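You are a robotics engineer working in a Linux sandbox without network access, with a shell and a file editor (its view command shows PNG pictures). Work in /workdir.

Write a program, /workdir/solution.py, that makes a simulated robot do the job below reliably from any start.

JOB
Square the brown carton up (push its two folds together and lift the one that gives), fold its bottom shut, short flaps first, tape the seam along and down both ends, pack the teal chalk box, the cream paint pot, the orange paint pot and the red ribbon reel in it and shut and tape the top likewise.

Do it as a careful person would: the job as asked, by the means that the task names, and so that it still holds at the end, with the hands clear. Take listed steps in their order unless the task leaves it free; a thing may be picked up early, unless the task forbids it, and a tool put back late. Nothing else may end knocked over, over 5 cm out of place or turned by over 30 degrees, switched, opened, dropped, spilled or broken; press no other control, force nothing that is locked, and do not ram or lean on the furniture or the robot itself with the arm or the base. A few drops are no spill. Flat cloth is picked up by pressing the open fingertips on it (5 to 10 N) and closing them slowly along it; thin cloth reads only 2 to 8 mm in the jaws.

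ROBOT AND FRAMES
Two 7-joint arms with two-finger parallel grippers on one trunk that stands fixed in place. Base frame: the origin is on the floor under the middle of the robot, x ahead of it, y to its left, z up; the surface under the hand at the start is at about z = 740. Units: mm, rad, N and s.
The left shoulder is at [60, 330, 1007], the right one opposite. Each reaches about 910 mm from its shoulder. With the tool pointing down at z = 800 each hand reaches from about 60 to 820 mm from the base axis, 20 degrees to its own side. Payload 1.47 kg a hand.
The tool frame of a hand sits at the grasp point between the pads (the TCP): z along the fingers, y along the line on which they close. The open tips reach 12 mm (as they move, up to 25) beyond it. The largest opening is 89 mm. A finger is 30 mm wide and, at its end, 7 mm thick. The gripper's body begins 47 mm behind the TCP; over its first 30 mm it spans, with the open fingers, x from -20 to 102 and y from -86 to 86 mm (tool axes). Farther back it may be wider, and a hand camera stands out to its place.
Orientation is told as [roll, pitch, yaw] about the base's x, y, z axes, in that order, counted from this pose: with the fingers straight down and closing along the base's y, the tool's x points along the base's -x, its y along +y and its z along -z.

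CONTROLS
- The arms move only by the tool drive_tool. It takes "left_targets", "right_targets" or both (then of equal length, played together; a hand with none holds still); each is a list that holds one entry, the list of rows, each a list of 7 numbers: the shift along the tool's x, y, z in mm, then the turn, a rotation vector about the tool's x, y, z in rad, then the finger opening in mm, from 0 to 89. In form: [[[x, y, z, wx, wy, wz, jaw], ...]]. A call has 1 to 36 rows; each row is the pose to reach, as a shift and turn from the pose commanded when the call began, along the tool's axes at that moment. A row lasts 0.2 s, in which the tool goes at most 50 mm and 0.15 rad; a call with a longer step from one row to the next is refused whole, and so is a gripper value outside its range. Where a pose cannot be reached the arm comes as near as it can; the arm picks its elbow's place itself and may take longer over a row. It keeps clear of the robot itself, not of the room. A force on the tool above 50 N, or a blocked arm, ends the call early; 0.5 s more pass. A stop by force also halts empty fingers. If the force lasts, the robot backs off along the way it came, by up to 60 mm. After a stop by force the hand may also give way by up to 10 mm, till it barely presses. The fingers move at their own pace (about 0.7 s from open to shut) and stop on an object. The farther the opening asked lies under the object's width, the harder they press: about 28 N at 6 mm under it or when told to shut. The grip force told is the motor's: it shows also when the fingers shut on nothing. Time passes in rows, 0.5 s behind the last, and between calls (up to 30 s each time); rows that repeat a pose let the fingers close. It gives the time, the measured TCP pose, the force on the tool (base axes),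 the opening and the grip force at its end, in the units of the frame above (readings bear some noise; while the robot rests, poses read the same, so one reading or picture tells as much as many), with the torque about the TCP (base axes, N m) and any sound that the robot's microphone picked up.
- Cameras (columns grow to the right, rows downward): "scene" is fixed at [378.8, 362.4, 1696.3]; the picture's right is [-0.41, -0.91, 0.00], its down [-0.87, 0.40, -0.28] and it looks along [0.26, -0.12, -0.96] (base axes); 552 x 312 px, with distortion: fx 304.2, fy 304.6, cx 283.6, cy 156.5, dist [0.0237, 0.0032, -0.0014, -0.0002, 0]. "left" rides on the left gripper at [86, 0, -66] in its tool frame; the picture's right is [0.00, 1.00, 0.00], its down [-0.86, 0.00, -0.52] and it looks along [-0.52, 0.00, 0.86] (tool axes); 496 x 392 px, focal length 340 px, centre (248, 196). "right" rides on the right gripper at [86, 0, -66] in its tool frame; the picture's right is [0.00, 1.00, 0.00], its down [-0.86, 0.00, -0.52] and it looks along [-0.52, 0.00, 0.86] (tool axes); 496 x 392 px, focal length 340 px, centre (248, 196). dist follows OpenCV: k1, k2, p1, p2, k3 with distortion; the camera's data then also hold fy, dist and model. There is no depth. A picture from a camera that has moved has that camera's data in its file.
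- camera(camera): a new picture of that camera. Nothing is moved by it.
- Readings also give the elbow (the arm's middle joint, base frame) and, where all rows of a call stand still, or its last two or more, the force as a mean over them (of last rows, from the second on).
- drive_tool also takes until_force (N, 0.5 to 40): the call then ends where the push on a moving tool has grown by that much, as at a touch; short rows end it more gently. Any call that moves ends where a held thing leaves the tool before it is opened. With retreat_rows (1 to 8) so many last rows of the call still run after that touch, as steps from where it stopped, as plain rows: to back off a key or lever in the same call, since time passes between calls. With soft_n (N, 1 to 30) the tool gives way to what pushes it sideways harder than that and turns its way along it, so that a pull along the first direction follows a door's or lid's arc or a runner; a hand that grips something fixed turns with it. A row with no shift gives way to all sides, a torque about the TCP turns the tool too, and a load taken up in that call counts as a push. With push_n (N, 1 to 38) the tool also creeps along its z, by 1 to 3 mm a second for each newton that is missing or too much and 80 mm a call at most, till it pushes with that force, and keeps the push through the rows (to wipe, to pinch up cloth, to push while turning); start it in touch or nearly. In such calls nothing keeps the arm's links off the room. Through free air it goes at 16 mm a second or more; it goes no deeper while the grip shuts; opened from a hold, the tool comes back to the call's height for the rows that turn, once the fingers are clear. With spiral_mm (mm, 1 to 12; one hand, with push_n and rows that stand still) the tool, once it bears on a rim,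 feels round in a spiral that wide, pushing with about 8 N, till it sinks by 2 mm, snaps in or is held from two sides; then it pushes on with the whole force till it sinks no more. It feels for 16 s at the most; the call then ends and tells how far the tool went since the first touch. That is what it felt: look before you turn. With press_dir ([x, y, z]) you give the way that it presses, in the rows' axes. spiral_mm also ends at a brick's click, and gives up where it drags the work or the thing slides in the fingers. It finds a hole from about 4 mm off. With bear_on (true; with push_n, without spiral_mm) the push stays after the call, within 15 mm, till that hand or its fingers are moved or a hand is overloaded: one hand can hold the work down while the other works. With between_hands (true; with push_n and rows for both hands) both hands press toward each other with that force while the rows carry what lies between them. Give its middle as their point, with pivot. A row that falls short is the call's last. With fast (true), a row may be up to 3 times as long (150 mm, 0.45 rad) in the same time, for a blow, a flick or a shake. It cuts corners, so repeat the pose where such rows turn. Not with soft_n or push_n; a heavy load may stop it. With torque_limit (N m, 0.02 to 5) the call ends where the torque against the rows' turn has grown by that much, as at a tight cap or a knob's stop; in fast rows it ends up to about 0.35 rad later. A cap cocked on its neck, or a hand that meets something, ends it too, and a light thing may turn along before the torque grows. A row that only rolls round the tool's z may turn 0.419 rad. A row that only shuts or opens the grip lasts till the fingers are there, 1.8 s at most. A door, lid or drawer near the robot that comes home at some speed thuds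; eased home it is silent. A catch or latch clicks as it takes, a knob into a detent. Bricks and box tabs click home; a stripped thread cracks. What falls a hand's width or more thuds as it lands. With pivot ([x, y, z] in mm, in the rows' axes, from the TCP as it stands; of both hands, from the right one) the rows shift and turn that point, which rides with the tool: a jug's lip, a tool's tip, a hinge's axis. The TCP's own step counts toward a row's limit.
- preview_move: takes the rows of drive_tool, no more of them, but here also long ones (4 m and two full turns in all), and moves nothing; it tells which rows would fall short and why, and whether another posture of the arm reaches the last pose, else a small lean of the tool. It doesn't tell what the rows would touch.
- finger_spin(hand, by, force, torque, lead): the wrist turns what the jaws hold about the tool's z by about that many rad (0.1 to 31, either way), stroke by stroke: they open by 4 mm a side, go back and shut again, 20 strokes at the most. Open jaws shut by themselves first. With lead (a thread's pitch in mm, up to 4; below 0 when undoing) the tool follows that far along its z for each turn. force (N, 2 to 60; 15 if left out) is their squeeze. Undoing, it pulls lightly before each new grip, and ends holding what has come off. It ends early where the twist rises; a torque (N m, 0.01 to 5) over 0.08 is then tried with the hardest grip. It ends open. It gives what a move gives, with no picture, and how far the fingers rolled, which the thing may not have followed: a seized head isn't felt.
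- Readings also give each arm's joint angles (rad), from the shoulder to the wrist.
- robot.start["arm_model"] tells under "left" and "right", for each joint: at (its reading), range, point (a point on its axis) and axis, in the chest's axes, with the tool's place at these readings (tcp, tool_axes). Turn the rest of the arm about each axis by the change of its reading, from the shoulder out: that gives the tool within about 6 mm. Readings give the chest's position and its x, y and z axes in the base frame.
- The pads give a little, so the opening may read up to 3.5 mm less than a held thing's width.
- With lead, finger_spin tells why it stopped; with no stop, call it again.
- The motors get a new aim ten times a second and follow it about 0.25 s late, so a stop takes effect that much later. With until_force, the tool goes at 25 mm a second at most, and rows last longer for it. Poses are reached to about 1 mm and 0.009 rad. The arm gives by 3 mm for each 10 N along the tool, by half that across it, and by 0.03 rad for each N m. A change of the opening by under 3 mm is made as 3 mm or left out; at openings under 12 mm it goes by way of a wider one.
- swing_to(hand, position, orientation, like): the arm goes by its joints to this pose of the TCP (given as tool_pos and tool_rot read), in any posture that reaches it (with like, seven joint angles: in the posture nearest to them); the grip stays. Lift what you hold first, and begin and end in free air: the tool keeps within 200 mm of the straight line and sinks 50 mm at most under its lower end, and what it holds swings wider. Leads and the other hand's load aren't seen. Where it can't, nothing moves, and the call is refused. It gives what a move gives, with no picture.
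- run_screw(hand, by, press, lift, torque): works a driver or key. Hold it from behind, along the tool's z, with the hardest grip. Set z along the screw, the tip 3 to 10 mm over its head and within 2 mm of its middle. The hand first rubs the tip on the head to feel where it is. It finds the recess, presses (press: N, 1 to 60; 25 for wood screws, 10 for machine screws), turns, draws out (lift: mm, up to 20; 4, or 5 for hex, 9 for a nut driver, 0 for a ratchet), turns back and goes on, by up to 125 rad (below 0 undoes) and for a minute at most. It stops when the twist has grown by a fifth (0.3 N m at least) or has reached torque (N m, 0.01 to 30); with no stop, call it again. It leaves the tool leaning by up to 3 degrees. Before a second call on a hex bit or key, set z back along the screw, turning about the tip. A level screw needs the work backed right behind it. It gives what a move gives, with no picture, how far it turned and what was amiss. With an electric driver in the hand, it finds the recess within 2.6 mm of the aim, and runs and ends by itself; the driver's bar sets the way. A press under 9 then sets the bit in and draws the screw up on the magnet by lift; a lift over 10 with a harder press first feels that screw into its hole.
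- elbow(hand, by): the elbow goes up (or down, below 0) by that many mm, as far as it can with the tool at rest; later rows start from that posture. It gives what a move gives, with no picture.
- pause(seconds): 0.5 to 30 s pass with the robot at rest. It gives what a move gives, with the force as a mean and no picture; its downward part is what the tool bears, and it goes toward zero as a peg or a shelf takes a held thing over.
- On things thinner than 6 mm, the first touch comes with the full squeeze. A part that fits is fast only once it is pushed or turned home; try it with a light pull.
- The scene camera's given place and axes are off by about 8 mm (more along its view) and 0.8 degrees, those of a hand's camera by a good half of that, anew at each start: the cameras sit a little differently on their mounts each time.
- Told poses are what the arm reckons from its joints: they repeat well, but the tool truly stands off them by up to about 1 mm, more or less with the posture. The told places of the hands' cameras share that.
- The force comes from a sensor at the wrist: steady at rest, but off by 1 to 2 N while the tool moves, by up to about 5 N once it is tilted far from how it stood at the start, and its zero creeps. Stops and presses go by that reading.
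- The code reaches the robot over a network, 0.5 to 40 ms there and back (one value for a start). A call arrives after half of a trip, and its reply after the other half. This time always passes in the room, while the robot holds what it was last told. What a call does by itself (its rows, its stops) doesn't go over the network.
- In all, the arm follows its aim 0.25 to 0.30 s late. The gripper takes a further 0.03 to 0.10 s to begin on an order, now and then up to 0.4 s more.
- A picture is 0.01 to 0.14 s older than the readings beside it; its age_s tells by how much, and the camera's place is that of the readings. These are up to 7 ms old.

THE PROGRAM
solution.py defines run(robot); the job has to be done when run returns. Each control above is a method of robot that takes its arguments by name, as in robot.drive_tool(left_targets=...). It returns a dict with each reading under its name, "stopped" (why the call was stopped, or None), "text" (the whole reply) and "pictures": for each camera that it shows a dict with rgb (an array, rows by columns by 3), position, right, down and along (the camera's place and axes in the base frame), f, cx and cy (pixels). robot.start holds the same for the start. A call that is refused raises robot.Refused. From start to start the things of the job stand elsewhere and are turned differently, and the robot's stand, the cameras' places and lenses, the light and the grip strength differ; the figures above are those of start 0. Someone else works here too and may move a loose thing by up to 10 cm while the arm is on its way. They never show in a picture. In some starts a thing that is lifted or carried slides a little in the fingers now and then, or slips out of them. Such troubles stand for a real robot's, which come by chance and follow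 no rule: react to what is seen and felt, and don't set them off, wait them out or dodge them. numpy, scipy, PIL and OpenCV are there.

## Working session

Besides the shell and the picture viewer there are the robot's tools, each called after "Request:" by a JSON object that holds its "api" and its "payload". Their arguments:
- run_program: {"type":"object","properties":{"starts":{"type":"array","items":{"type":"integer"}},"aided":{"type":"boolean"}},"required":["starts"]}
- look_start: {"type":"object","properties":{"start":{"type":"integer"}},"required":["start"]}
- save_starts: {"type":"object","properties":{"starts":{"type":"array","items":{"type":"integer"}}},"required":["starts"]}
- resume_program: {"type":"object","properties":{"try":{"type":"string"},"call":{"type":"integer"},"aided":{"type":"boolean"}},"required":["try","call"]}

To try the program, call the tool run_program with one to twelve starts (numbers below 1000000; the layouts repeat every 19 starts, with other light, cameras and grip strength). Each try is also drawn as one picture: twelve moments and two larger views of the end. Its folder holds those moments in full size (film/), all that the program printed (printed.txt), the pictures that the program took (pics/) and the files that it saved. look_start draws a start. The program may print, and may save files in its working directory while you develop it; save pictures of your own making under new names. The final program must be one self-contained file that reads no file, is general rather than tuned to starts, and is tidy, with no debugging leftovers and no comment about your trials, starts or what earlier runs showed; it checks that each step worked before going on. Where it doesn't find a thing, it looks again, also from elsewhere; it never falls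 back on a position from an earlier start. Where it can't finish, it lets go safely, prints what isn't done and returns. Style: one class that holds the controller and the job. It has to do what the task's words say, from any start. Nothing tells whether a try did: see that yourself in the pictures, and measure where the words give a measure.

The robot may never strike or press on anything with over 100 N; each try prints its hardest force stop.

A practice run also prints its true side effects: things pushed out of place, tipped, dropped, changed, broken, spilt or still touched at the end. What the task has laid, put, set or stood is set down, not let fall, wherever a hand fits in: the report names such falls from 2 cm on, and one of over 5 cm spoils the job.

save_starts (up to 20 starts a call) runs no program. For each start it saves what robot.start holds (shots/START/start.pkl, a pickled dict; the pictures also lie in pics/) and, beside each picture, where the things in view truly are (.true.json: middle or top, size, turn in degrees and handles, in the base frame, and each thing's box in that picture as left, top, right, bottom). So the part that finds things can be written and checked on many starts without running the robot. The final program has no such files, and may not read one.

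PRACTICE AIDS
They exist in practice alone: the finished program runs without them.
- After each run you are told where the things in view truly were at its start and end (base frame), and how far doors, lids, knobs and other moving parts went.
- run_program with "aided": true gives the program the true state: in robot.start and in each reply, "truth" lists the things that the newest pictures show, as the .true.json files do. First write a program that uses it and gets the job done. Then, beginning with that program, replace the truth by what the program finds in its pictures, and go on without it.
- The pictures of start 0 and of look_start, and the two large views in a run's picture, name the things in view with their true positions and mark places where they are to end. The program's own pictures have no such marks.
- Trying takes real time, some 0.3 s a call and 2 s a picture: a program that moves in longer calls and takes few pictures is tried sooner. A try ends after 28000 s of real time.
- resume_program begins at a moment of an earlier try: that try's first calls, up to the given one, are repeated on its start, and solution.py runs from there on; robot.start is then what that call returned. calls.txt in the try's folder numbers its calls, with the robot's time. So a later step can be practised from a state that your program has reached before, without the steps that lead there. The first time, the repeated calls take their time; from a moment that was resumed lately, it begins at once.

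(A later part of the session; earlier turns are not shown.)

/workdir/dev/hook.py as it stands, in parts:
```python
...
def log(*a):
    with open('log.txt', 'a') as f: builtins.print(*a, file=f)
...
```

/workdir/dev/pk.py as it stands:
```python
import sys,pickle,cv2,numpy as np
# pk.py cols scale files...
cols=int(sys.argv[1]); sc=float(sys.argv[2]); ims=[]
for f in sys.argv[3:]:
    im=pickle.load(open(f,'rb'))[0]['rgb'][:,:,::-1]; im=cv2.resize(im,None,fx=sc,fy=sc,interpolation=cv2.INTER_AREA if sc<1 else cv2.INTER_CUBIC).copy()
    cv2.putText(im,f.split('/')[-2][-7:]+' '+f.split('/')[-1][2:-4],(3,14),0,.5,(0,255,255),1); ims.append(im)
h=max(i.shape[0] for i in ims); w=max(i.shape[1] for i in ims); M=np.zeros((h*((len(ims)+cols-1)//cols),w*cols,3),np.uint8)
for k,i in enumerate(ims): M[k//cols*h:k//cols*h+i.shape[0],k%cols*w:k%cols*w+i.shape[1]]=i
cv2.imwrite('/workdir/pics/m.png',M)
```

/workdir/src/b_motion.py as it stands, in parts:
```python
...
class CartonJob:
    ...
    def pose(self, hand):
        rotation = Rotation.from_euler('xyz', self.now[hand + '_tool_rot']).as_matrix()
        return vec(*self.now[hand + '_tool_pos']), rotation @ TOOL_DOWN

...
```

```bash
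cd /workdir; cat > dev/gl.sh <<'E'
#!/bin/bash
# gun log summary
for d in /workdir/runs/$1*; do echo "== $d"; grep -E "DROP|lay_gun|slide|fetch_gun|STOP|RAISED|find tape|>>|SHORT|WALL|Error" $d/log.txt | sed 's/ [a-z][BTW]=[-0-9]*//g; s/array//g; s/  */ /g; s/find tape gun \[[^]]*\] tap/f/; s/the commanded pose.*//; s/Unfinished//; s/[()]//g' | awk '{k=$0; sub(/^ ?#[0-9]+ /,"",k); sub(/^f\[[^]]*\]/,"",k); if(k!=p) print; p=k}' | cut -c1-${3:-110} | head -${2:-30}; done
E
chmod +x dev/gl.sh; dev/gl.sh 073 26
```

```text
== /workdir/runs/073_start20
DROP out 0.55 [ 551 -176 1031]
#159 f[-31 189 10] -90 [594, -21, 789], -87.0, 90
#169 slide -90 [585, -88, 817], -96.0, 90 C[428 12 864] y-10 
#171 f[ 2 -4 -5] -90 [585, -88, 817], -96.0, 90
#181 slide -90 [ 577, -121, 827], -95.0, 90 C[428 12 864] y-10 
#183 f[-2 -9 -2] -90 [ 577, -121, 827], -95.0, 90
#199 f[-1 -2 0] -90 [ 584, -181, 789], -89.0, 90
#211 lay_gun_home -90 [ 240, -407, 790], -167.0, 38 C[428 12 864] y-10 
#219 f[-20 32 4] 180 [ 223, -395, 772], -156.0, 4
#221 f[154 81 1] 180 [ 223, -391, 769], -153.0, 0
#234 lay_gun_home 180 [ 398, -315, 770], 13.0, 1 C[428 12 864] y-10 
#238 f[ 0 -1 0] 0 [ 398, -315, 769], 13.0, 0
 #240 SHORT overhead<find right row 18 row 18: joint 5, 7 at its end 1 is at the shoulder; short by 2.0 mm and
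#241 f[-1 -1 0] 0 [ 398, -315, 769], 13.0, 0
 #242 SHORT fetch_gun<<lambda> right row 1 row 1: joint 5, 7 at its end 1 is at the shoulder; short by 4.0 mm 
 #243 SHORT fetch_gun<<lambda> right row 3 row 3: joint 5, 7 at its end 1 is at the shoulder; short by 5.0 mm 
 #246 SHORT overhead<find right row 2 row 2: joint 5, 7 at its end 1 is at the shoulder; short by 13.0 mm and 
#247 f[-1 -1 0] 0 [ 398, -315, 769], 13.0, 0
 #248 SHORT overhead<find right row 2 row 2: joint 5, 7 at its end 1 is at the shoulder; short by 12.0 mm and 
#249 f[-1 -1 0] 0 [ 398, -315, 769], 13.0, 0
 #250 SHORT fetch_gun<<lambda> right row 1 row 1: joint 5, 7 at its end 1 is at the shoulder; short by 6.0 mm 
 #251 SHORT fetch_gun<<lambda> right row 4 row 4: joint 5, 7 at its end 1 is at the shoulder; short by 5.0 mm 
#253 fetch_gun RAISED "the tape gun couldn't be brought back" 0.26 0.06 C[428 12 864] y-10 t90
 #254 SHORT find_carton<find_carton_afresh right row 11 row 11: joint 6 at its end 1 is at the shoulder; short
 #256 SHORT find_carton<find_carton_afresh right row 2 row 2: joint 5, 6 at its end 1 is at the shoulder; shor
 #259 SHORT find_carton<find_carton_afresh right row 2 row 2: joint 5, 6 at its end 1 is at the shoulder; shor
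== /workdir/runs/073_start27
DROP out 0.55 [ 651 -200 1031]
#162 f[0 0 0] 180 [660, 13, 767], 34.0, 176
 #169 SHORT lay_gun_home<fetch_gun right row 30 row 30: the arm is stretched; short by 7.0 mm and 0.052 rad
#173 lay_gun_home 180 [ 693, -287, 773], 2.0, 6 C[493 33 864] y8 t9
#177 f[ 1 -1 1] 0 [ 691, -287, 769], 2.0, 0
#179 fetch_gun 0 [ 691, -287, 769], 2.0, 0 C[493 33 864] y8 t9
DROP back 1 [ 503 -126 1167]
#219 f[-2 1 2] -90 [ 663, -144, 794], 164.0, 90
#230 slide -90 [ 617, -216, 767], 158.0, 176 C[490 -29 864] y-15 
#232 f[-1 -1 0] 180 [ 617, -216, 767], 158.0, 176
 #238 SHORT lay_gun_home<fetch_gun right row 24 row 24: the arm is stretched; short by 5.0 mm and 0.07 rad
#242 lay_gun_home 180 [ 688, -288, 770], 2.0, 1 C[490 -29 864] y-15 
#246 f[ 0 -1 0] 0 [ 688, -288, 769], 2.0, 0
#248 fetch_gun 0 [ 688, -288, 769], 2.0, 0 C[490 -29 864] y-15 
DROP out 1 [ 644 -119 1058]
#270 f[203 -9 2] 180 [ 684, -223, 767], -174.0, 176
 #276 SHORT lay_gun_home<fetch_gun right row 34 row 34: the arm is stretched; short by 7.0 mm and 0.052 rad
#280 lay_gun_home 180 [ 448, -297, 767], -178.0, 176 C[490 -29 864] y-15 
#288 f[-2 -1 0] 180 [ 448, -298, 767], -178.0, 176
 #294 SHORT lay_gun_home<fetch_gun right row 27 row 27: the arm is stretched; short by 9.0 mm and 0.035 rad
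#298 lay_gun_home 180 [ 697, -289, 773], 2.0, 6 C[490 -29 864] y-15 
#302 f[ 0 -1 0] 0 [ 698, -289, 769], 2.0, 0
#304 fetch_gun 0 [ 698, -289, 769], 2.0, 0 C[490 -29 864] y-15 
DROP back 0.7 [ 554 -184 1112]
#334 f[-1 0 0] 180 [ 702, -168, 767], -132.0, 174
#336 f[ 0 -1 0] 180 [ 703, -168, 767], -132.0, 174
== /workdir/runs/073_start28
DROP out 0.55 [ 631 -180 1031]
#166 f[0 0 0] 180 [584, -68, 767], 16.0, 176
 #183 STOP lay_gun_home<fetch_gun stopped in row 6 right hand: the held thing left the tool; 
#183 lay_gun_home RAISED Slipped'the tape gun slipped out of the hand' 0.24 0.04 C[447 9 864] y-7 t90
#213 find RAISED "the tape gun wasn't found" 0.29 0.05 C[447 9 864] y-7 t90
#241 find RAISED "the tape gun wasn't found" 0.05 0.04 C[447 9 864] y-7 t90
#269 find RAISED "the tape gun wasn't found" 0.13 0.04 C[447 9 864] y-7 t90
#296 find RAISED "the tape gun wasn't found" 0.10 0.04 C[447 9 864] y-7 t90
#325 find RAISED "the tape gun wasn't found" 0.29 0.04 C[447 9 864] y-7 t90
#352 find RAISED "the tape gun wasn't found" 0.30 0.04 C[447 9 864] y-7 t90
#381 find RAISED "the tape gun wasn't found" 0.26 0.04 C[447 9 864] y-7 t90
== /workdir/runs/073_start33
DROP out 0.55 [ 559 -179 1031]
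#188 f[-1 1 0] 180 [635, -49, 767], -97.0, 175
#190 f[0 0 0] 180 [636, -49, 767], -97.0, 175
#200 slide 180 [ 593, -135, 769], -96.0, 180 C[417 2 864] y-14 
#210 f[ 0 -1 -1] 180 [ 593, -135, 769], -96.0, 180
#229 slide 180 [ 551, -220, 767], -96.0, 176 C[417 2 864] y-14 
#231 f[1 0 0] 180 [ 551, -220, 767], -96.0, 176
#242 lay_gun_home 180 [ 490, -291, 773], 30.0, 6 C[417 2 864] y-14 
#246 f[0 1 0] 0 [ 490, -291, 769], 31.0, 0
#248 fetch_gun 0 [ 490, -291, 769], 31.0, 0 C[417 2 864] y-14 
DROP back 1 [ 432 -92 1164]
#277 f[ 1 1 -1] 0 [ 542, -119, 769], 148.0, 0
#286 slide 0 [ 466, -174, 769], 155.0, 0 C[425 19 864] y-11 
#288 f[ 0 2 -1] 0 [ 466, -174, 769], 155.0, 0
 #296 STOP lay_gun_home<fetch_gun stopped in row 18 right hand: the held thing left the tool; 
#296 lay_gun_home RAISED Slipped'the tape gun slipped out of the hand' 0.05 0.08 C[425 19 864] y-11 t90
#308 f[-1 2 -2] -90 [ 577, -339, 795], 89.0, 90
#319 slide -90 [ 548, -321, 790], 88.0, 90 C[425 19 864] y-11 
#321 f[-1 0 0] -90 [ 548, -322, 789], 88.0, 90
#333 lay_gun_home -90 [ 512, -319, 790], 36.0, 40 C[425 19 864] y-11 
 #335 SHORT fetch_gun<<lambda> right row 1 row 1: the arm would meet the robot's body; short by 9.0 mm and 0.0
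 #336 SHORT overhead<find right row 3 row 3: the arm would meet the robot's body; short by 4.0 mm and 0.0 rad
#340 f[0 2 0] 0 [ 510, -324, 769], 41.0, 0
 #342 SHORT overhead<find right row 18 row 18: joint 5, 7 at its end 1 is at the shoulder; short by 1.0 mm and
#343 f[1 1 0] 0 [ 510, -324, 769], 41.0, 0
 #344 SHORT fetch_gun<<lambda> right row 5 row 5: joint 5 at its end 1 is at the shoulder; short by 11.0 mm an
== /workdir/runs/073_start36
DROP out 0.55 [ 651 -197 1030]
#178 f[ 2 -1 1] 180 [ 717, -136, 767], -81.0, 176
#189 lay_gun_home 180 [ 634, -269, 773], 17.0, 6 C[494 -31 864] y-13 
#193 f[ 2 -1 0] 0 [ 634, -270, 769], 17.0, 0
#195 fetch_gun 0 [ 634, -270, 769], 17.0, 0 C[494 -31 864] y-13 
DROP back 1 [ 511 -129 1166]
#220 f[-1 -2 0] -90 [ 670, -176, 789], 168.0, 90
 #229 STOP lay_gun_home<fetch_gun stopped in row 12 right hand: the held thing left the tool; 
#229 lay_gun_home RAISED Slipped'the tape gun slipped out of the hand' 0.39 0.07 C[494 -31 864] y-13 t90
#240 f[177 30 -1] 180 [ 651, -141, 769], -171.0, 0
#242 f[ 1 -1 0] 0 [ 651, -141, 769], -171.0, 0
#253 lay_gun_home 0 [ 649, -266, 771], 17.0, 1 C[494 -31 864] y-13 
#257 f[ 1 -1 0] 0 [ 648, -267, 769], 17.0, 0
#259 fetch_gun 0 [ 648, -267, 769], 17.0, 0 C[494 -31 864] y-13 
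DROP out 1 [ 648 -122 1058]
#281 f[ 0 -1 0] 0 [713, -12, 769], -135.0, 0
#295 slide 0 [ 676, -105, 769], -136.0, 0 C[495 -16 864] y-9 t
#297 f[1 0 1] 0 [ 676, -105, 769], -136.0, 0
 #308 STOP lay_gun_home<fetch_gun stopped in row 14 right hand: the held thing left the tool; 
#308 lay_gun_home RAISED Slipped'the tape gun slipped out of the hand' 0.13 0.04 C[495 -16 864] y-9 t90
#323 f[-112 178 3] 180 [ 691, -181, 767], -50.0, 176
#334 slide 180 [ 702, -274, 767], -50.0, 176 C[495 -16 864] y-9 t
#336 f[ 2 -2 0] 180 [ 702, -274, 767], -50.0, 176
#347 lay_gun_home 180 [ 656, -266, 773], 17.0, 6 C[495 -16 864] y-9 t
#351 f[ 1 -2 0] 0 [ 653, -266, 769], 17.0, 0
#353 fetch_gun 0 [ 653, -266, 769], 17.0, 0 C[495 -16 864] y-9 t
```

```bash
cd /workdir/runs; p(){ echo "$1: $(sed -n "$2,$3p" $1/calls.txt | awk '{printf "%s:%s:%s ", $1, $2, substr($4,1,3)}')"; }; p 073_start28 168 185; p 073_start33 288 298; p 073_start36 222 231; p 073_start36 299 310; p 073_start36 180 190; grep -h "lay_gun_home" 073_start{28,33,36}/log.txt | grep " l\[" | cut -c1-140; cd ..; python3 dev/pk.py 3 0.8 runs/073_start27/v_270r.pkl runs/073_start28/v_187r.pkl runs/073_start28/v_189r.pkl runs/073_start20/v_221r.pkl runs/073_start20/v_159r.pkl runs/073_start36/v_323r.pkl; ls runs/073_start28/v_18* runs/073_start28/v_19*
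```

```text
073_start28: 168:386.9:cam 169:390.3:dri 170:390.3:cam 171:394.0:dri 172:394.0:cam 173:395.9:swi 174:403.6:dri 175:404.3:dri 176:405.6:swi 177:409.1:dri 178:410.4:dri 179:411.8:swi 180:419.5:dri 181:427.2:dri 182:431.7:dri 183:433.3:dri 184:434.6:dri 185:436.8:dri 
073_start33: 288:650.5:cam 289:653.2:dri 290:653.2:cam 291:655.2:swi 292:656.2:swi 293:662.8:dri 294:666.4:dri 295:667.7:dri 296:671.8:dri 297:673.1:dri 298:675.3:dri 
073_start36: 222:544.3:cam 223:547.8:dri 224:551.4:dri 225:552.5:dri 226:561.2:dri 227:564.9:dri 228:566.1:dri 229:568.9:dri 230:571.0:dri 231:573.1:dri 
073_start36: 299:746.6:cam 300:753.4:dri 301:757.0:dri 302:758.3:dri 303:766.2:dri 304:774.2:dri 305:775.9:dri 306:779.9:dri 307:783.6:dri 308:786.8:dri 309:788.4:dri 310:791.3:dri 
073_start36: 180:425.3:cam 181:431.3:dri 182:434.8:dri 183:436.2:dri 184:444.9:dri 185:448.6:dri 186:452.6:dri 187:454.5:dri 188:462.4:dri 189:464.8:dri 190:467.5:dri 
runs/073_start28/v_187l.pkl
runs/073_start28/v_188r.pkl
runs/073_start28/v_190l.pkl
runs/073_start28/v_191r.pkl
runs/073_start28/v_194r.pkl
runs/073_start28/v_197r.pkl
runs/073_start28/v_199r.pklTraceback (most recent call last):
  File "/workdir/dev/pk.py", line 5, in <module>
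    im=pickle.load(open(f,'rb'))[0]['rgb'][:,:,::-1]; im=cv2.resize(im,None,fx=sc,fy=sc,interpolation=cv2.INTER_AREA if sc<1 else cv2.INTER_CUBIC).copy()
                   ~~~~^^^^^^^^
FileNotFoundError: [Errno 2] No such file or directory: 'runs/073_start28/v_187r.pkl'
```

```bash
cd /workdir && wc -l src/*.py && cat src/a_head.py src/a_shapes.py src/b_motion.py
```

```text
  119 src/a_head.py
  130 src/a_shapes.py
  376 src/b_motion.py
  169 src/c_eyes.py
   38 src/c_room.py
  262 src/d_find.py
  285 src/e_square.py
   75 src/f_flaps.py
  220 src/g_tape.py
  151 src/h_pack.py
 1825 total
"""Squares up a flat carton, tapes its bottom, packs four things in it and tapes its top.

Lengths are in mm and angles in degrees. A pose is (position, rotation matrix); a way point is
(position, rotation matrix, jaw opening). A place on the table is (x, y, yaw).
"""
import contextlib
import functools
import itertools
import math
import re

import cv2
import numpy as np
from scipy.optimize import least_squares
from scipy.spatial.transform import Rotation

X, Y, Z = np.eye(3)
HANDS = ('left', 'right')
TOOL_DOWN = np.diag([-1.0, 1.0, -1.0])
TABLE = 740.0
CAMERA_PLACE, CAMERA_TILT = np.array([86.0, 0.0, -66.0]), 31.1
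FINGER_EDGE = 13.6


def vec(*values):
    return np.array(values, float)


def unit(v):
    return np.asarray(v, float) / np.linalg.norm(v)


def sin(angle):
    return math.sin(math.radians(angle))


def cos(angle):
    return math.cos(math.radians(angle))


def wrap(angle):
    return (angle + 180) % 360 - 180


def heading(v):
    return math.degrees(math.atan2(v[1], v[0]))


def along(yaw):
    return vec(cos(yaw), sin(yaw), 0)


def turn(axis, angle):
    return Rotation.from_rotvec(unit(axis) * math.radians(angle)).as_matrix()


def rotation_between(a, b):
    """Rotation vector, in a's axes, that takes orientation a to b."""
    return Rotation.from_matrix(a.T @ b).as_rotvec()


def frame(z, x):
    """The orientation with this z axis and its x axis as near to x as can be."""
    z = unit(z)
    x = unit(x - z * np.dot(x, z))
    return np.column_stack([x, np.cross(z, x), z])


def axes(place, height=0.0):
    """The point at this height over a place on the table, and the place's two level axes."""
    return vec(place[0], place[1], TABLE + height), along(place[2]), along(place[2] + 90)


def tip_reach(opening):
    """How far the fingertips reach beyond the TCP."""
    return math.sqrt(55 ** 2 - (opening / 2 - 9) ** 2) - 29.9


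def tool(yaw, lean=0.0):
    """Fingers down and the camera towards yaw; with a lean the fingers point to the camera's side."""
    return frame(-Z * cos(lean) + along(yaw) * sin(lean), along(yaw))


def viewpoint(target, yaw=0.0, tilt=0.0, distance=400.0):
    """The way point from which the camera sees a target, from the side at yaw and tilt off the vertical."""
    rotation = tool(yaw, CAMERA_TILT - tilt - 4)
    return target + (Z * cos(tilt) + along(yaw) * sin(tilt)) * distance - rotation @ CAMERA_PLACE, rotation, 89


def palm_frame(out, tilt, forth=-Z, camera=1):
    """Both fingers' side edges face against out and lean in by tilt; the camera is outside (1) or inside (-1)."""
    return frame(forth * cos(tilt) - out * sin(tilt), out * camera)


def palm(point, out, tilt, forth=-Z, camera=1):
    """The way point that sets the inner corners of the half open fingertips on both sides of a point."""
    rotation = palm_frame(out, tilt, forth, camera)
    return point - rotation @ vec(-FINGER_EDGE * camera, 0, tip_reach(60)), rotation, 60


def on_flap(hinge, out, fold, lever, rotation, opening=0, off=0.0):
    """The way point with the fingertips on the outside of a flap that is folded so far, at lever from its hinge."""
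    normal = out * cos(fold) + Z * sin(fold)
    bulk = 15 * abs(rotation[:, 0] @ normal) + (opening / 2 + 5) * abs(rotation[:, 1] @ normal)
    tip = hinge + (Z * cos(fold) - out * sin(fold)) * lever + normal * (3.5 + off + bulk)
    return tip - rotation[:, 2] * tip_reach(opening), rotation, opening


def raised(way, by):
    return (way[0] + Z * by, *way[1:])


def swing_of(direction):
    """The shortest rotation that takes straight down to this direction."""
    axis = np.cross(-Z, direction)
    if np.linalg.norm(axis) < 1e-9:
        return np.eye(3)
    return turn(axis, math.degrees(math.acos(np.clip(-direction[2], -1, 1))))

# Shapes: each is a list of convex bodies (corner points, colour).

LENGTH, WIDTH, HEIGHT, CARD = 220.0, 150.0, 96.0, 3.5
FLAP, FLAT = 75.0, 2.0
# The goods: colour, size, and place in the carton (-1 at its near end, 0 in its middle, 1 at its far end).
GOODS = {'teal chalk box': ('teal', (88, 50, 24), 0), 'cream paint pot': ('cream', (47, 47, 54), -1),
         'orange paint pot': ('orange', (47, 47, 54), 1), 'red ribbon reel': ('red', (54, 54, 31), 0)}
COLOURS = {'card': (0.46, 0.04), 'orange': (1.05, 0.07), 'red': (0.72, -0.35), 'teal': (-0.42, 0.19),
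           'cream': (0.13, 0.03)}
CORNERS = np.array(list(itertools.product((0, 1), repeat=3)), float)


def brick(corner, *edges):
    return corner + CORNERS @ np.array(edges)


def drum(x, y, radius, low, high):
    return np.array([(x + radius * cos(a), y + radius * sin(a), z) for a in range(0, 360, 15) for z in (low, high)])


def placed(bodies, origin, rotation):
    return [(points @ rotation.T + origin, colour) for points, colour in bodies]


def tube(corner=90.0, upper=(0, 0), lower=(0, 0)):
    """The carton about its middle: x along the long walls, z along the tube.

    corner is the angle between its walls; upper and lower tell how far the (short, long) flaps are folded.
    """
    slant = along(corner) * WIDTH
    ring = np.array([0 * X, X * LENGTH, X * LENGTH + slant, slant]) - (X * LENGTH + slant) / 2
    bodies = []
    for i, start in enumerate(ring):
        side = ring[(i + 1) % 4] - start
        forth = unit(side)
        out = vec(forth[1], -forth[0], 0)
        bodies.append(brick(start - Z * HEIGHT / 2, side, out * CARD, Z * HEIGHT))
        for up, folds in ((Z, upper), (-Z, lower)):
            fold = folds[1 - i % 2]
            hinge = start + forth * 3 + up * (HEIGHT / 2 - CARD * (i % 2))
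            bodies.append(brick(hinge, side - forth * 6, (out * cos(fold) + up * sin(fold)) * CARD,
                                (up * cos(fold) - out * sin(fold)) * FLAP))
    return [(body, 'card') for body in bodies]


def lying_tube(values):
    """The carton on a long wall, at (x, y, yaw, corner angle); the flat blank is one such."""
    middle, u, v = axes(values, CARD + sin(values[3]) * WIDTH / 2)
    return placed(tube(values[3]), middle, np.column_stack([u, Z, -v]))


def flat_blank(values):
    return lying_tube((*values, FLAT))


def standing_tube(values):
    """The carton on its open flaps, at (x, y, yaw, corner angle, folds of the short and long upper flaps)."""
    return placed(tube(values[3], values[4:6]), axes(values, WAIST[standing_tube])[0], turn(Z, values[2]))


def carton_on_end(values):
    """The carton on a short wall with its shut end ahead, at (x, y, yaw, corner angle)."""
    middle, u, v = axes(values, LENGTH / 2 + CARD)
    return placed(tube(values[3], (90, 90)), middle, np.column_stack([-Z, v, u]) @ turn(Z, 90 - values[3]))


def upright_carton(values):
    """The carton on its shut bottom; values as for the standing tube."""
    return placed(tube(values[3], values[4:6], (90, 90)), axes(values, WAIST[upright_carton])[0], turn(Z, values[2]))


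WAIST = {standing_tube: 124.0, carton_on_end: 113.5, upright_carton: 51.5}
# How the walls and flaps may stand: the values that follow a shape's place.
OPEN, SHORT_FOLDED, FOLDED, TAPED = (90, 0, 0), (90, 65, 3), (90, 86, 42), (90, 90, 90)
FORMS = {lying_tube: [(82,), (60,), (40,), (20,), (FLAT,)], carton_on_end: [(90,)],
         standing_tube: [OPEN, SHORT_FOLDED, FOLDED, TAPED], upright_carton: [OPEN, SHORT_FOLDED, FOLDED, TAPED]}


def good(name, tipped=False):
    """The shape of one of the goods, as a function of its place, and its size; it may lie tipped over."""
    colour, size, _ = GOODS[name]
    length, width, height = size
    if length > width:
        body = brick(-vec(*size) / 2, *np.diag(size))
    else:
        body = drum(0, 0, width / 2 - 0.5, -height / 2, height / 2)
    if tipped:
        rotation = turn(Y if height > width else X, 90)
        body, size = body @ rotation.T, np.abs(rotation @ size).round()
    return lambda place: placed([(body, colour)], axes(place, size[2] / 2)[0], turn(Z, place[2])), size


# The tape gun in its own axes: x from the handle to the roller, z along the roller.
GUN_HUB = vec(35.7, 10.3, 0)
GUN = [(drum(*GUN_HUB[:2], 53.3, -23, 24.5), 'orange'), (drum(*GUN_HUB[:2], 36.1, 24.4, 24.9), 'red'),
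       (brick(vec(-152, -27.2, -16), X * 128, Y * 21.4, Z * 31), 'red')]
GUN_HEIGHT = 29.0
ROLLER, NOSE, GUN_GRIP, HANDLE_END = vec(141.5, -51, 0), vec(150, -17, -29), vec(-48, -17, 1), vec(-120, -17, 0)
GUN_SEAT = (vec(-55, -17, -2), tool(0, 45))
# The ways in which the gun rests, by its roll about the handle: how far its nose is raised, and its height.
GUN_RESTS = {0: (0, GUN_HEIGHT), 180: (4, 27), 90: (7, 45), -90: (21, 50)}


def lying_gun(place, rest=0):
    """What shows of the gun; upside down, its plate hides most of the roll."""
    pitch, height = GUN_RESTS[rest]
    roll = GUN[0][0][GUN[0][0][:, 1] > 18] if rest == 180 else GUN[0][0]
    return placed([(roll, 'orange'), *GUN[1 + bool(rest):]], axes(place, height)[0],
                  turn(Z, place[2]) @ turn(Y, -pitch) @ turn(X, rest))


def gun_frame(u, slope):
    """The gun's axes with its roller across u and its handle raised by slope from the direction against u."""
    x = u * cos(slope) - Z * sin(slope)
    y = u * sin(slope) + Z * cos(slope)
    return np.column_stack([x, y, np.cross(x, y)])


def gun_pose(seat, roller, u, slope):
    """The way point that puts the roller at a point; seat is the tool's pose in the gun's axes."""
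    basis = gun_frame(u, slope)
    return roller + basis @ (seat[0] - ROLLER), basis @ seat[1], 0


# How far the blank slides while it opens.
SLIDE = 90.0
# The height of the carton's floor, and the hand's lean and yaw at each place in the carton.
FLOOR = 2 * CARD
STANCES = {-1: (-20, 0), 0: (8, -40), 1: (-20, -180)}


class Unfinished(Exception):
    """A step of the job could not be done."""


class Slipped(Unfinished):
    """What a hand held has left its fingers."""


class CartonJob:
    """The controller of both arms, what they see, and the steps of the job."""

    def __init__(self, robot):
        self.robot = robot
        self.now = robot.start
        self.heard = []
        self.aim = {}
        self.jaw = {hand: min(89.0, robot.start[hand + '_width']) for hand in HANDS}
        self.chain = {hand: self.read_chain(robot.start['arm_model'][hand]) for hand in HANDS}
        self.mount = {hand: np.zeros(6) for hand in HANDS}
        self.grey = {}
        self.held = {}
        self.places = {}
        self.sizes = {name: size for name, (_, size, _) in GOODS.items()}
        self.front = self.side = self.leaflet = self.station = None
        self.carton = self.shape = self.earlier = self.doubted = self.seat = self.taken = self.gun_home = None
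        self.gun_rest = 0
        self.sync()

    # Readings

    def pose(self, hand):
        rotation = Rotation.from_euler('xyz', self.now[hand + '_tool_rot']).as_matrix()
        return vec(*self.now[hand + '_tool_pos']), rotation @ TOOL_DOWN

    def force(self, hand):
        return vec(*self.now[hand + '_ft_force'])

    def width(self, hand):
        return self.now[hand + '_width']

    def joints(self, hand):
        return vec(*self.now[hand + '_joint angles'])

    def sync(self, hands=HANDS):
        for hand in hands:
            self.aim[hand] = self.pose(hand)

    def note(self, reply):
        self.now = reply
        if reply.get('heard'):
            self.heard.append(reply['heard'])
        return reply

    # The arms' kinematics and the room that they take

    def read_chain(self, model):
        chest = vec(*self.now['chest position'])
        axis = np.array([unit(a) for a in model['axis']])
        cross = [np.cross(np.eye(3), a) for a in axis]
        return dict(at=vec(*model['at']), range=np.array(model['range']).T, axis=axis, cross=cross,
                    cross2=[k @ k for k in cross], point=np.array(model['point']) + chest,
                    tcp=vec(*model['tcp']) + chest,
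                    rotation=Rotation.from_matrix(np.array(model['tool_axes']).T).as_matrix())

    def forward(self, hand, q):
        """The tool's pose, and each joint's point and axis, at these joint angles."""
        chain = self.chain[hand]
        rotation, shift = np.eye(3), np.zeros(3)
        points, directions = np.empty((7, 3)), np.empty((7, 3))
        for i, angle in enumerate(q - chain['at']):
            points[i] = rotation @ chain['point'][i] + shift
            directions[i] = rotation @ chain['axis'][i]
            rotation = rotation + rotation @ (math.sin(angle) * chain['cross'][i]
                                              + (1 - math.cos(angle)) * chain['cross2'][i])
            shift = points[i] - rotation @ chain['point'][i]
        return rotation @ chain['tcp'] + shift, rotation @ chain['rotation'], points, directions

    @staticmethod
    def jacobian(at, _, points, directions):
        return np.vstack([np.cross(directions, at - points).T / 300, directions.T])

    def refine(self, hand, position, rotation, q, third=0.15):
        """Joint angles near q for this pose, or None; third is how readily the third joint turns."""
        low, high = self.chain[hand]['range']
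        for _ in range(25):
            at, facing, points, directions = self.forward(hand, q)
            error = np.r_[(position - at) / 300, facing @ rotation_between(facing, rotation)]
            if np.linalg.norm(error) < 2e-3:
                return q
            jacobian = self.jacobian(at, facing, points, directions)
            eased = jacobian.T * vec(1, 1, third, 1, 1, 1, 1)[:, None]
            step = eased @ np.linalg.solve(jacobian @ eased + 1e-3 * np.eye(6), error)
            q = np.clip(q + step * min(1, 0.4 / np.abs(step).max()), low + 0.04, high - 0.04)
        return None

    def inverse(self, hand, position, rotation):
        """Joint angles with the elbow up for this pose, or None if there are none."""
        sense = self.chain[hand]['axis'][0][2]
        wrist = position - rotation[:, 2] * 247 - self.chain[hand]['point'][0]
        roll = math.radians(heading(wrist) - self.twist(hand, position, rotation)) * sense
        for fifth, last in ((0, roll), (-1.7, -2), (1.7, 2), (-1.7, 1), (1.7, -1)) if np.linalg.norm(wrist) < 780 else ():
            q = self.refine(hand, position, rotation, vec(math.radians(heading(wrist)) * sense, 0.1, 0, 2, fifth, 1, last))
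            if q is not None:
                return q
        return None

    def within_reach(self, hand, way):
        """The way point, drawn towards the shoulder if the arm is too short for it."""
        outward = (way[0] - self.chain[hand]['point'][0]) * (1, 1, 0)
        for back in range(0, 180, 15) if np.linalg.norm(outward) > 450 else ():
            if self.inverse(hand, way[0] + unit(outward) * (10 - back), way[1]) is not None:
                return (way[0] - unit(outward) * back, *way[1:])
        return way

    def twist(self, hand, position, rotation):
        """The camera's yaw, counted so that the last joint needn't pass its limit."""
        yaw = heading((swing_of(rotation[:, 2]).T @ rotation)[:, 0])
        bearing = heading(position - rotation[:, 2] * 247 - self.chain[hand]['point'][0])
        return bearing + wrap(yaw - bearing)

    @staticmethod
    def hand_balls(position, rotation, opening):
        """Balls (x, y, z, radius) that make up a hand with its camera and wrist."""
        tip, half = tip_reach(opening), opening / 2
        balls = [(0, 0, -122, 40), (-30, 0, -103, 27), (89, 0, -80, 21), (55, 0, -92, 14),
                 (0, 0, -170, 42), (0, 0, -215, 43), (0, 0, -262, 45)]
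        for side in (-1, 1):
            balls += [(x, side * (half + 3), tip - 6, 6) for x in (-9, 9)]
            balls += [(0, side * (half + 9), tip - 32, 15), (0, side * (44 + 0.7 * half), -50, 13),
                      (0, side * 15, -80, 37)]
        balls = np.array(balls, float)
        balls[:, :3] = balls[:, :3] @ rotation.T + position
        return balls

    def arm_balls(self, hand, q):
        """Balls that make up the elbow and the forearm, which bows to the outer side."""
        _, _, points, directions = self.forward(hand, q)
        elbow, wrist = points[3], points[5]
        bow = directions[5] * (72 if hand == 'left' else -72)
        across = directions[3] * np.sign(directions[3][1])
        balls = [(*(elbow + across * side), 52) for side in ((-40, 62) if hand == 'left' else (-62, 40))]
        balls += [(*(elbow + (wrist - elbow) * part), 48) for part in (0.25, 0.45, 1)]
        balls += [(*(wrist + bow), 42), (*(wrist + bow + (elbow - wrist) * 0.25), 36)]
        return np.array(balls)

    @staticmethod
    def gap(balls, blocks):
        """Least gap between balls and upright blocks (x, y, yaw, half length, half width, rounding, top)."""
        blocks = np.array(blocks, float)
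        dx, dy = (balls[:, None, i] - blocks[:, i] for i in (0, 1))
        c, s = np.cos(np.radians(blocks[:, 2])), np.sin(np.radians(blocks[:, 2]))
        a, b = np.abs(dx * c + dy * s) - blocks[:, 3], np.abs(dy * c - dx * s) - blocks[:, 4]
        level = np.hypot(np.maximum(a, 0), np.maximum(b, 0)) + np.minimum(np.maximum(a, b), 0) - blocks[:, 5]
        up = balls[:, None, 2] - blocks[:, 6]
        outside = np.hypot(np.maximum(level, 0), np.maximum(up, 0))
        return float((outside + np.minimum(np.maximum(level, up), 0) - balls[:, None, 3]).min())

    # Moving

    def play(self, paths, **options):
        """Drives the hands through their rows; False if they fell short or ended at a touch that was felt for."""
        count = max(len(path) for path in paths.values())
        paths = {hand: path + path[-1:] * (count - len(path)) for hand, path in paths.items()}
        first = alarms = 0
        while first < count:
            targets = {}
            for hand, path in paths.items():
                origin, basis = self.aim[hand]
                targets[hand + '_targets'] = [[
                    [float(value) for value in (*(basis.T @ (p - origin)), *rotation_between(basis, r), jaw)]
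                    for p, r, jaw in path[first:first + 36]]]
            reply = self.note(self.robot.drive_tool(**targets, **options))
            for hand, path in paths.items():
                position, rotation, self.jaw[hand] = path[first:first + 36][-1]
                self.aim[hand] = (position, rotation)
            resting = {hand: [self.way(hand)] * count for hand in HANDS}
            if reply['stopped']:
                self.sync()
            self.check_hold()
            if reply['stopped']:
                row = re.search(r'row (\d+)', reply['stopped'])
                alarms += 1
                if 'left the tool' not in reply['stopped'] or not row or alarms > 4:
                    self.ensure('until_force' in options, "a hand met something")
                    return False
                paths = paths if options else {**resting, **paths}
                first += max(0, int(row.group(1)) - 2)
                continue
            short = [hand for hand in paths if hand + ' hand out of reach' in reply['text'] and self.is_off(hand)]
            if short:
                self.sync(short)
                return False
            first += 36
        return True

    def check_hold(self):
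        for hand, (name, width) in list(self.held.items()):
            if self.width(hand) < width - 9:
                del self.held[hand]
                self.places[name] = vec(*self.pose(hand)[0][:2], 0)
                raise Slipped(f'the {name} slipped out of the hand')

    def is_off(self, hand):
        """Whether the tool stands farther from its aim than its load explains."""
        position, rotation = self.pose(hand)
        load = np.linalg.norm(self.force(hand))
        return (np.linalg.norm(position - self.aim[hand][0]) > 2 + 0.8 * load
                or np.linalg.norm(rotation_between(rotation, self.aim[hand][1])) > 0.015 + 0.008 * load)

    def way(self, hand, way=None):
        """A way point, completed from the hand's present aim."""
        present = (*self.aim[hand], self.jaw[hand])
        way = tuple(way or ()) + (None,) * 3
        return tuple(old if new is None else new for old, new in zip(present, way))

    @staticmethod
    def rows_for(a, b, step, spin):
        return max(1, math.ceil(max(np.linalg.norm(b[0] - a[0]) / step,
                                    np.linalg.norm(rotation_between(a[1], b[1])) / spin)))

    @staticmethod
    def between(a, b, count):
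        spin = rotation_between(a[1], b[1])
        return [(a[0] + (b[0] - a[0]) * part, a[1] @ Rotation.from_rotvec(spin * part).as_matrix(), b[2])
                for part in np.arange(1, count + 1) / count]

    def move(self, hand, *ways, step=30, spin=0.1, rest=0, **options):
        """Straight lines through the way points; step and spin are the most that a row may go."""
        path = [self.way(hand)]
        for way in ways:
            way = self.way(hand, way)
            path += self.between(path[-1], way, self.rows_for(path[-1], way, step, spin))
        return self.play({hand: path[1:] + path[-1:] * rest}, **options)

    def move_both(self, *pairs, step=30, spin=0.1, rest=0, **options):
        """As move, with a (left, right) pair of way points that are reached together."""
        paths = {hand: [self.way(hand)] for hand in HANDS}
        for pair in pairs:
            ends = {hand: self.way(hand, way) for hand, way in zip(HANDS, pair)}
            count = max(self.rows_for(paths[hand][-1], ends[hand], step, spin) for hand in HANDS)
            for hand in HANDS:
                paths[hand] += self.between(paths[hand][-1], ends[hand], count)
        return self.play({hand: path[1:] + path[-1:] * rest for hand, path in paths.items()}, **options)

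    def shift(self, hand, by, **options):
        return self.move(hand, (self.aim[hand][0] + by,), **options)

    def grip(self, hand, opening):
        return self.move(hand, (None, None, opening), rest=1)

    def touch(self, hand, by, force):
        """Moves gently until the hand meets something; False if it doesn't."""
        self.shift(hand, by, step=2, until_force=force)
        return bool(self.now['stopped'])

    def press(self, hand, direction, force, give, zero, most=4.0):
        """Moves along a direction until the hand pushes with a force; give is the mm that a newton takes."""
        for _ in range(7):
            missing = force + (self.force(hand) - zero) @ direction
            if abs(missing) < 1.5:
                return True
            self.shift(hand, direction * np.clip(missing * give, -most, most), step=3, rest=3)
        return False

    def flight(self, hand, goal, height, pace):
        """Rows that rise to a height, cross over and come down to the goal, easing in and out."""
        start, goal = self.way(hand), self.way(hand, goal)
        twists = [self.twist(hand, *start[:2]), self.twist(hand, *goal[:2])]
        sense = self.chain[hand]['axis'][0][2]
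        q = self.joints(hand)
        if abs(q[6]) > 2.2:
            twists[0] += 360 * round((math.degrees((q[0] - q[6]) * sense) - twists[0]) / 360)
        high = [self.within_reach(hand, raised(way, height - way[0][2]))[0] if height > way[0][2] else way[0]
                for way in (start, goal)]

        def crossing(part):
            facing = unit(start[1][:, 2] * (1 - part) + goal[1][:, 2] * part)
            return (high[0] + (high[1] - high[0]) * part,
                    swing_of(facing) @ tool(twists[0] + (twists[1] - twists[0]) * part), goal[2])

        course = self.between(start, (high[0], *start[1:]), 20)
        course += [crossing(part) for part in np.arange(1, 61) / 60]
        course += self.between((high[1], *goal[1:]), goal, 20)
        course.insert(0, start)
        cost = np.cumsum([0] + [max(np.linalg.norm(b[0] - a[0]) / 45,
                                    np.linalg.norm(rotation_between(a[1], b[1])) / 0.135, 1e-6)
                                for a, b in zip(course, course[1:])]) / pace
        speeds = np.ones(math.ceil(cost[-1]) + 3)
        for stop in range(0, 200, 36):
            for offset, speed in ((0, 0.3), (-1, 0.3), (1, 0.7), (-2, 0.7)):
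                if 0 <= stop + offset < len(speeds):
                    speeds[stop + offset] = speed
        speeds = np.r_[speeds, np.ones(len(speeds) // 18), 0.7, 0.3]
        rows = []
        for at in np.interp(np.cumsum(speeds) / speeds.sum() * cost[-1], cost, np.arange(len(cost))):
            i = min(int(at), len(course) - 2)
            a, b = course[i], course[i + 1]
            spin = Rotation.from_rotvec(rotation_between(a[1], b[1]) * (at - i)).as_matrix()
            rows.append((a[0] + (b[0] - a[0]) * (at - i), a[1] @ spin, b[2]))
        return rows

    def fly(self, height=0.0, pace=1.0, **goals):
        """Takes one hand or both through free air to their goals."""
        paths = {hand: self.flight(hand, goal, height, pace) for hand, goal in goals.items()}
        for hand, rows in paths.items():
            self.set_elbow(hand, rows)
        if self.play(paths):
            for hand in goals:
                self.set_elbow(hand)
            return True
        return len(goals) > 1 and all([self.fly(height, pace, **{hand: goal}) for hand, goal in goals.items()])

    def wall_room(self, q):
        """The gap between the left arm and the wall."""
        return (self.side or 475) + 10 - (self.arm_balls('left', q) @ (0, 1, 0, 1)).max()

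    def postures(self, hand, position, rotation, q):
        """Chains of joint angles that lead from q to other places of the elbow, with the tool at rest."""
        yield [q]
        for sense in (-1, 1):
            chain, way = [q], vec(-1, 0, 1, 0, 0, 0, 0) * sense
            for _ in range(4):
                free = np.linalg.svd(self.jacobian(*self.forward(hand, chain[-1])))[2][-1]
                way = free * np.sign(free @ way)
                chain = chain + [self.refine(hand, position, rotation, chain[-1] + way * 0.45, 1)]
                if chain[-1] is None:
                    break
                yield chain

    def rehearse(self, hand, chain, rows):
        """The joint angles that follow a chain as the tool goes through rows, or None if it can't."""
        for row in rows:
            chain = chain + [self.refine(hand, *row[:2], chain[-1], 1)]
            if chain[-1] is None:
                return None
        return np.array(chain)

    def best_posture(self, hand, way, q, rows):
        """(ease, chain, course) for the posture from which the arm keeps off the wall and its wrist stays bent."""
        best = (-999, [q], np.array([q]))
        for chain in self.postures(hand, *way[:2], q):
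            course = self.rehearse(hand, chain, rows)
            if course is None:
                continue
            later = course[len(chain) - 1:]
            room = min(map(self.wall_room, course[min(1, len(course) - 1):])) if hand == 'left' else np.inf
            swivel = max(abs(self.forward(hand, angles)[3][3, 2]) for angles in (*later[::4], later[-1]))
            ease = -max(0, 34 - room) ** 2 / 20 - 150 * max(0, swivel - 0.35) ** 2
            ease -= 10 * max(0, abs(later[-1, 2]) - 0.2) + 40 * np.clip(0.45 - later[:, 5].min(), 0, 0.7)
            ease -= 30 * max(0, np.abs(later[:, 4]).max() - 2.5) + 100 * (later[-1, 5] < 0 and abs(later[-1, 4]) > 1.5)
            ease -= 100 * max(0, np.abs(later[:, 6]).max() - 2.8) + (len(chain) + 1 if len(chain) > 1 else 0)
            if ease > best[0]:
                best = (ease, chain, later)
            if best[0] > -3:
                break
        return best

    def set_elbow(self, hand, rows=()):
        """Swings the elbow, which drifts as the arm moves, to its best place for the coming rows."""
        position, rotation = self.aim[hand]
        for q in self.best_posture(hand, self.aim[hand], self.joints(hand), rows)[1][1:]:
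            try:
                self.note(self.robot.swing_to(
                    hand=hand, position=position.tolist(), like=q.tolist(),
                    orientation=Rotation.from_matrix(rotation @ TOOL_DOWN).as_euler('xyz').tolist()))
            except self.robot.Refused:
                return
            self.check_hold()
            self.ensure(not self.now['stopped'], "the arm met something")

    @staticmethod
    def ensure(condition, trouble):
        if not condition:
            raise Unfinished(trouble)
```

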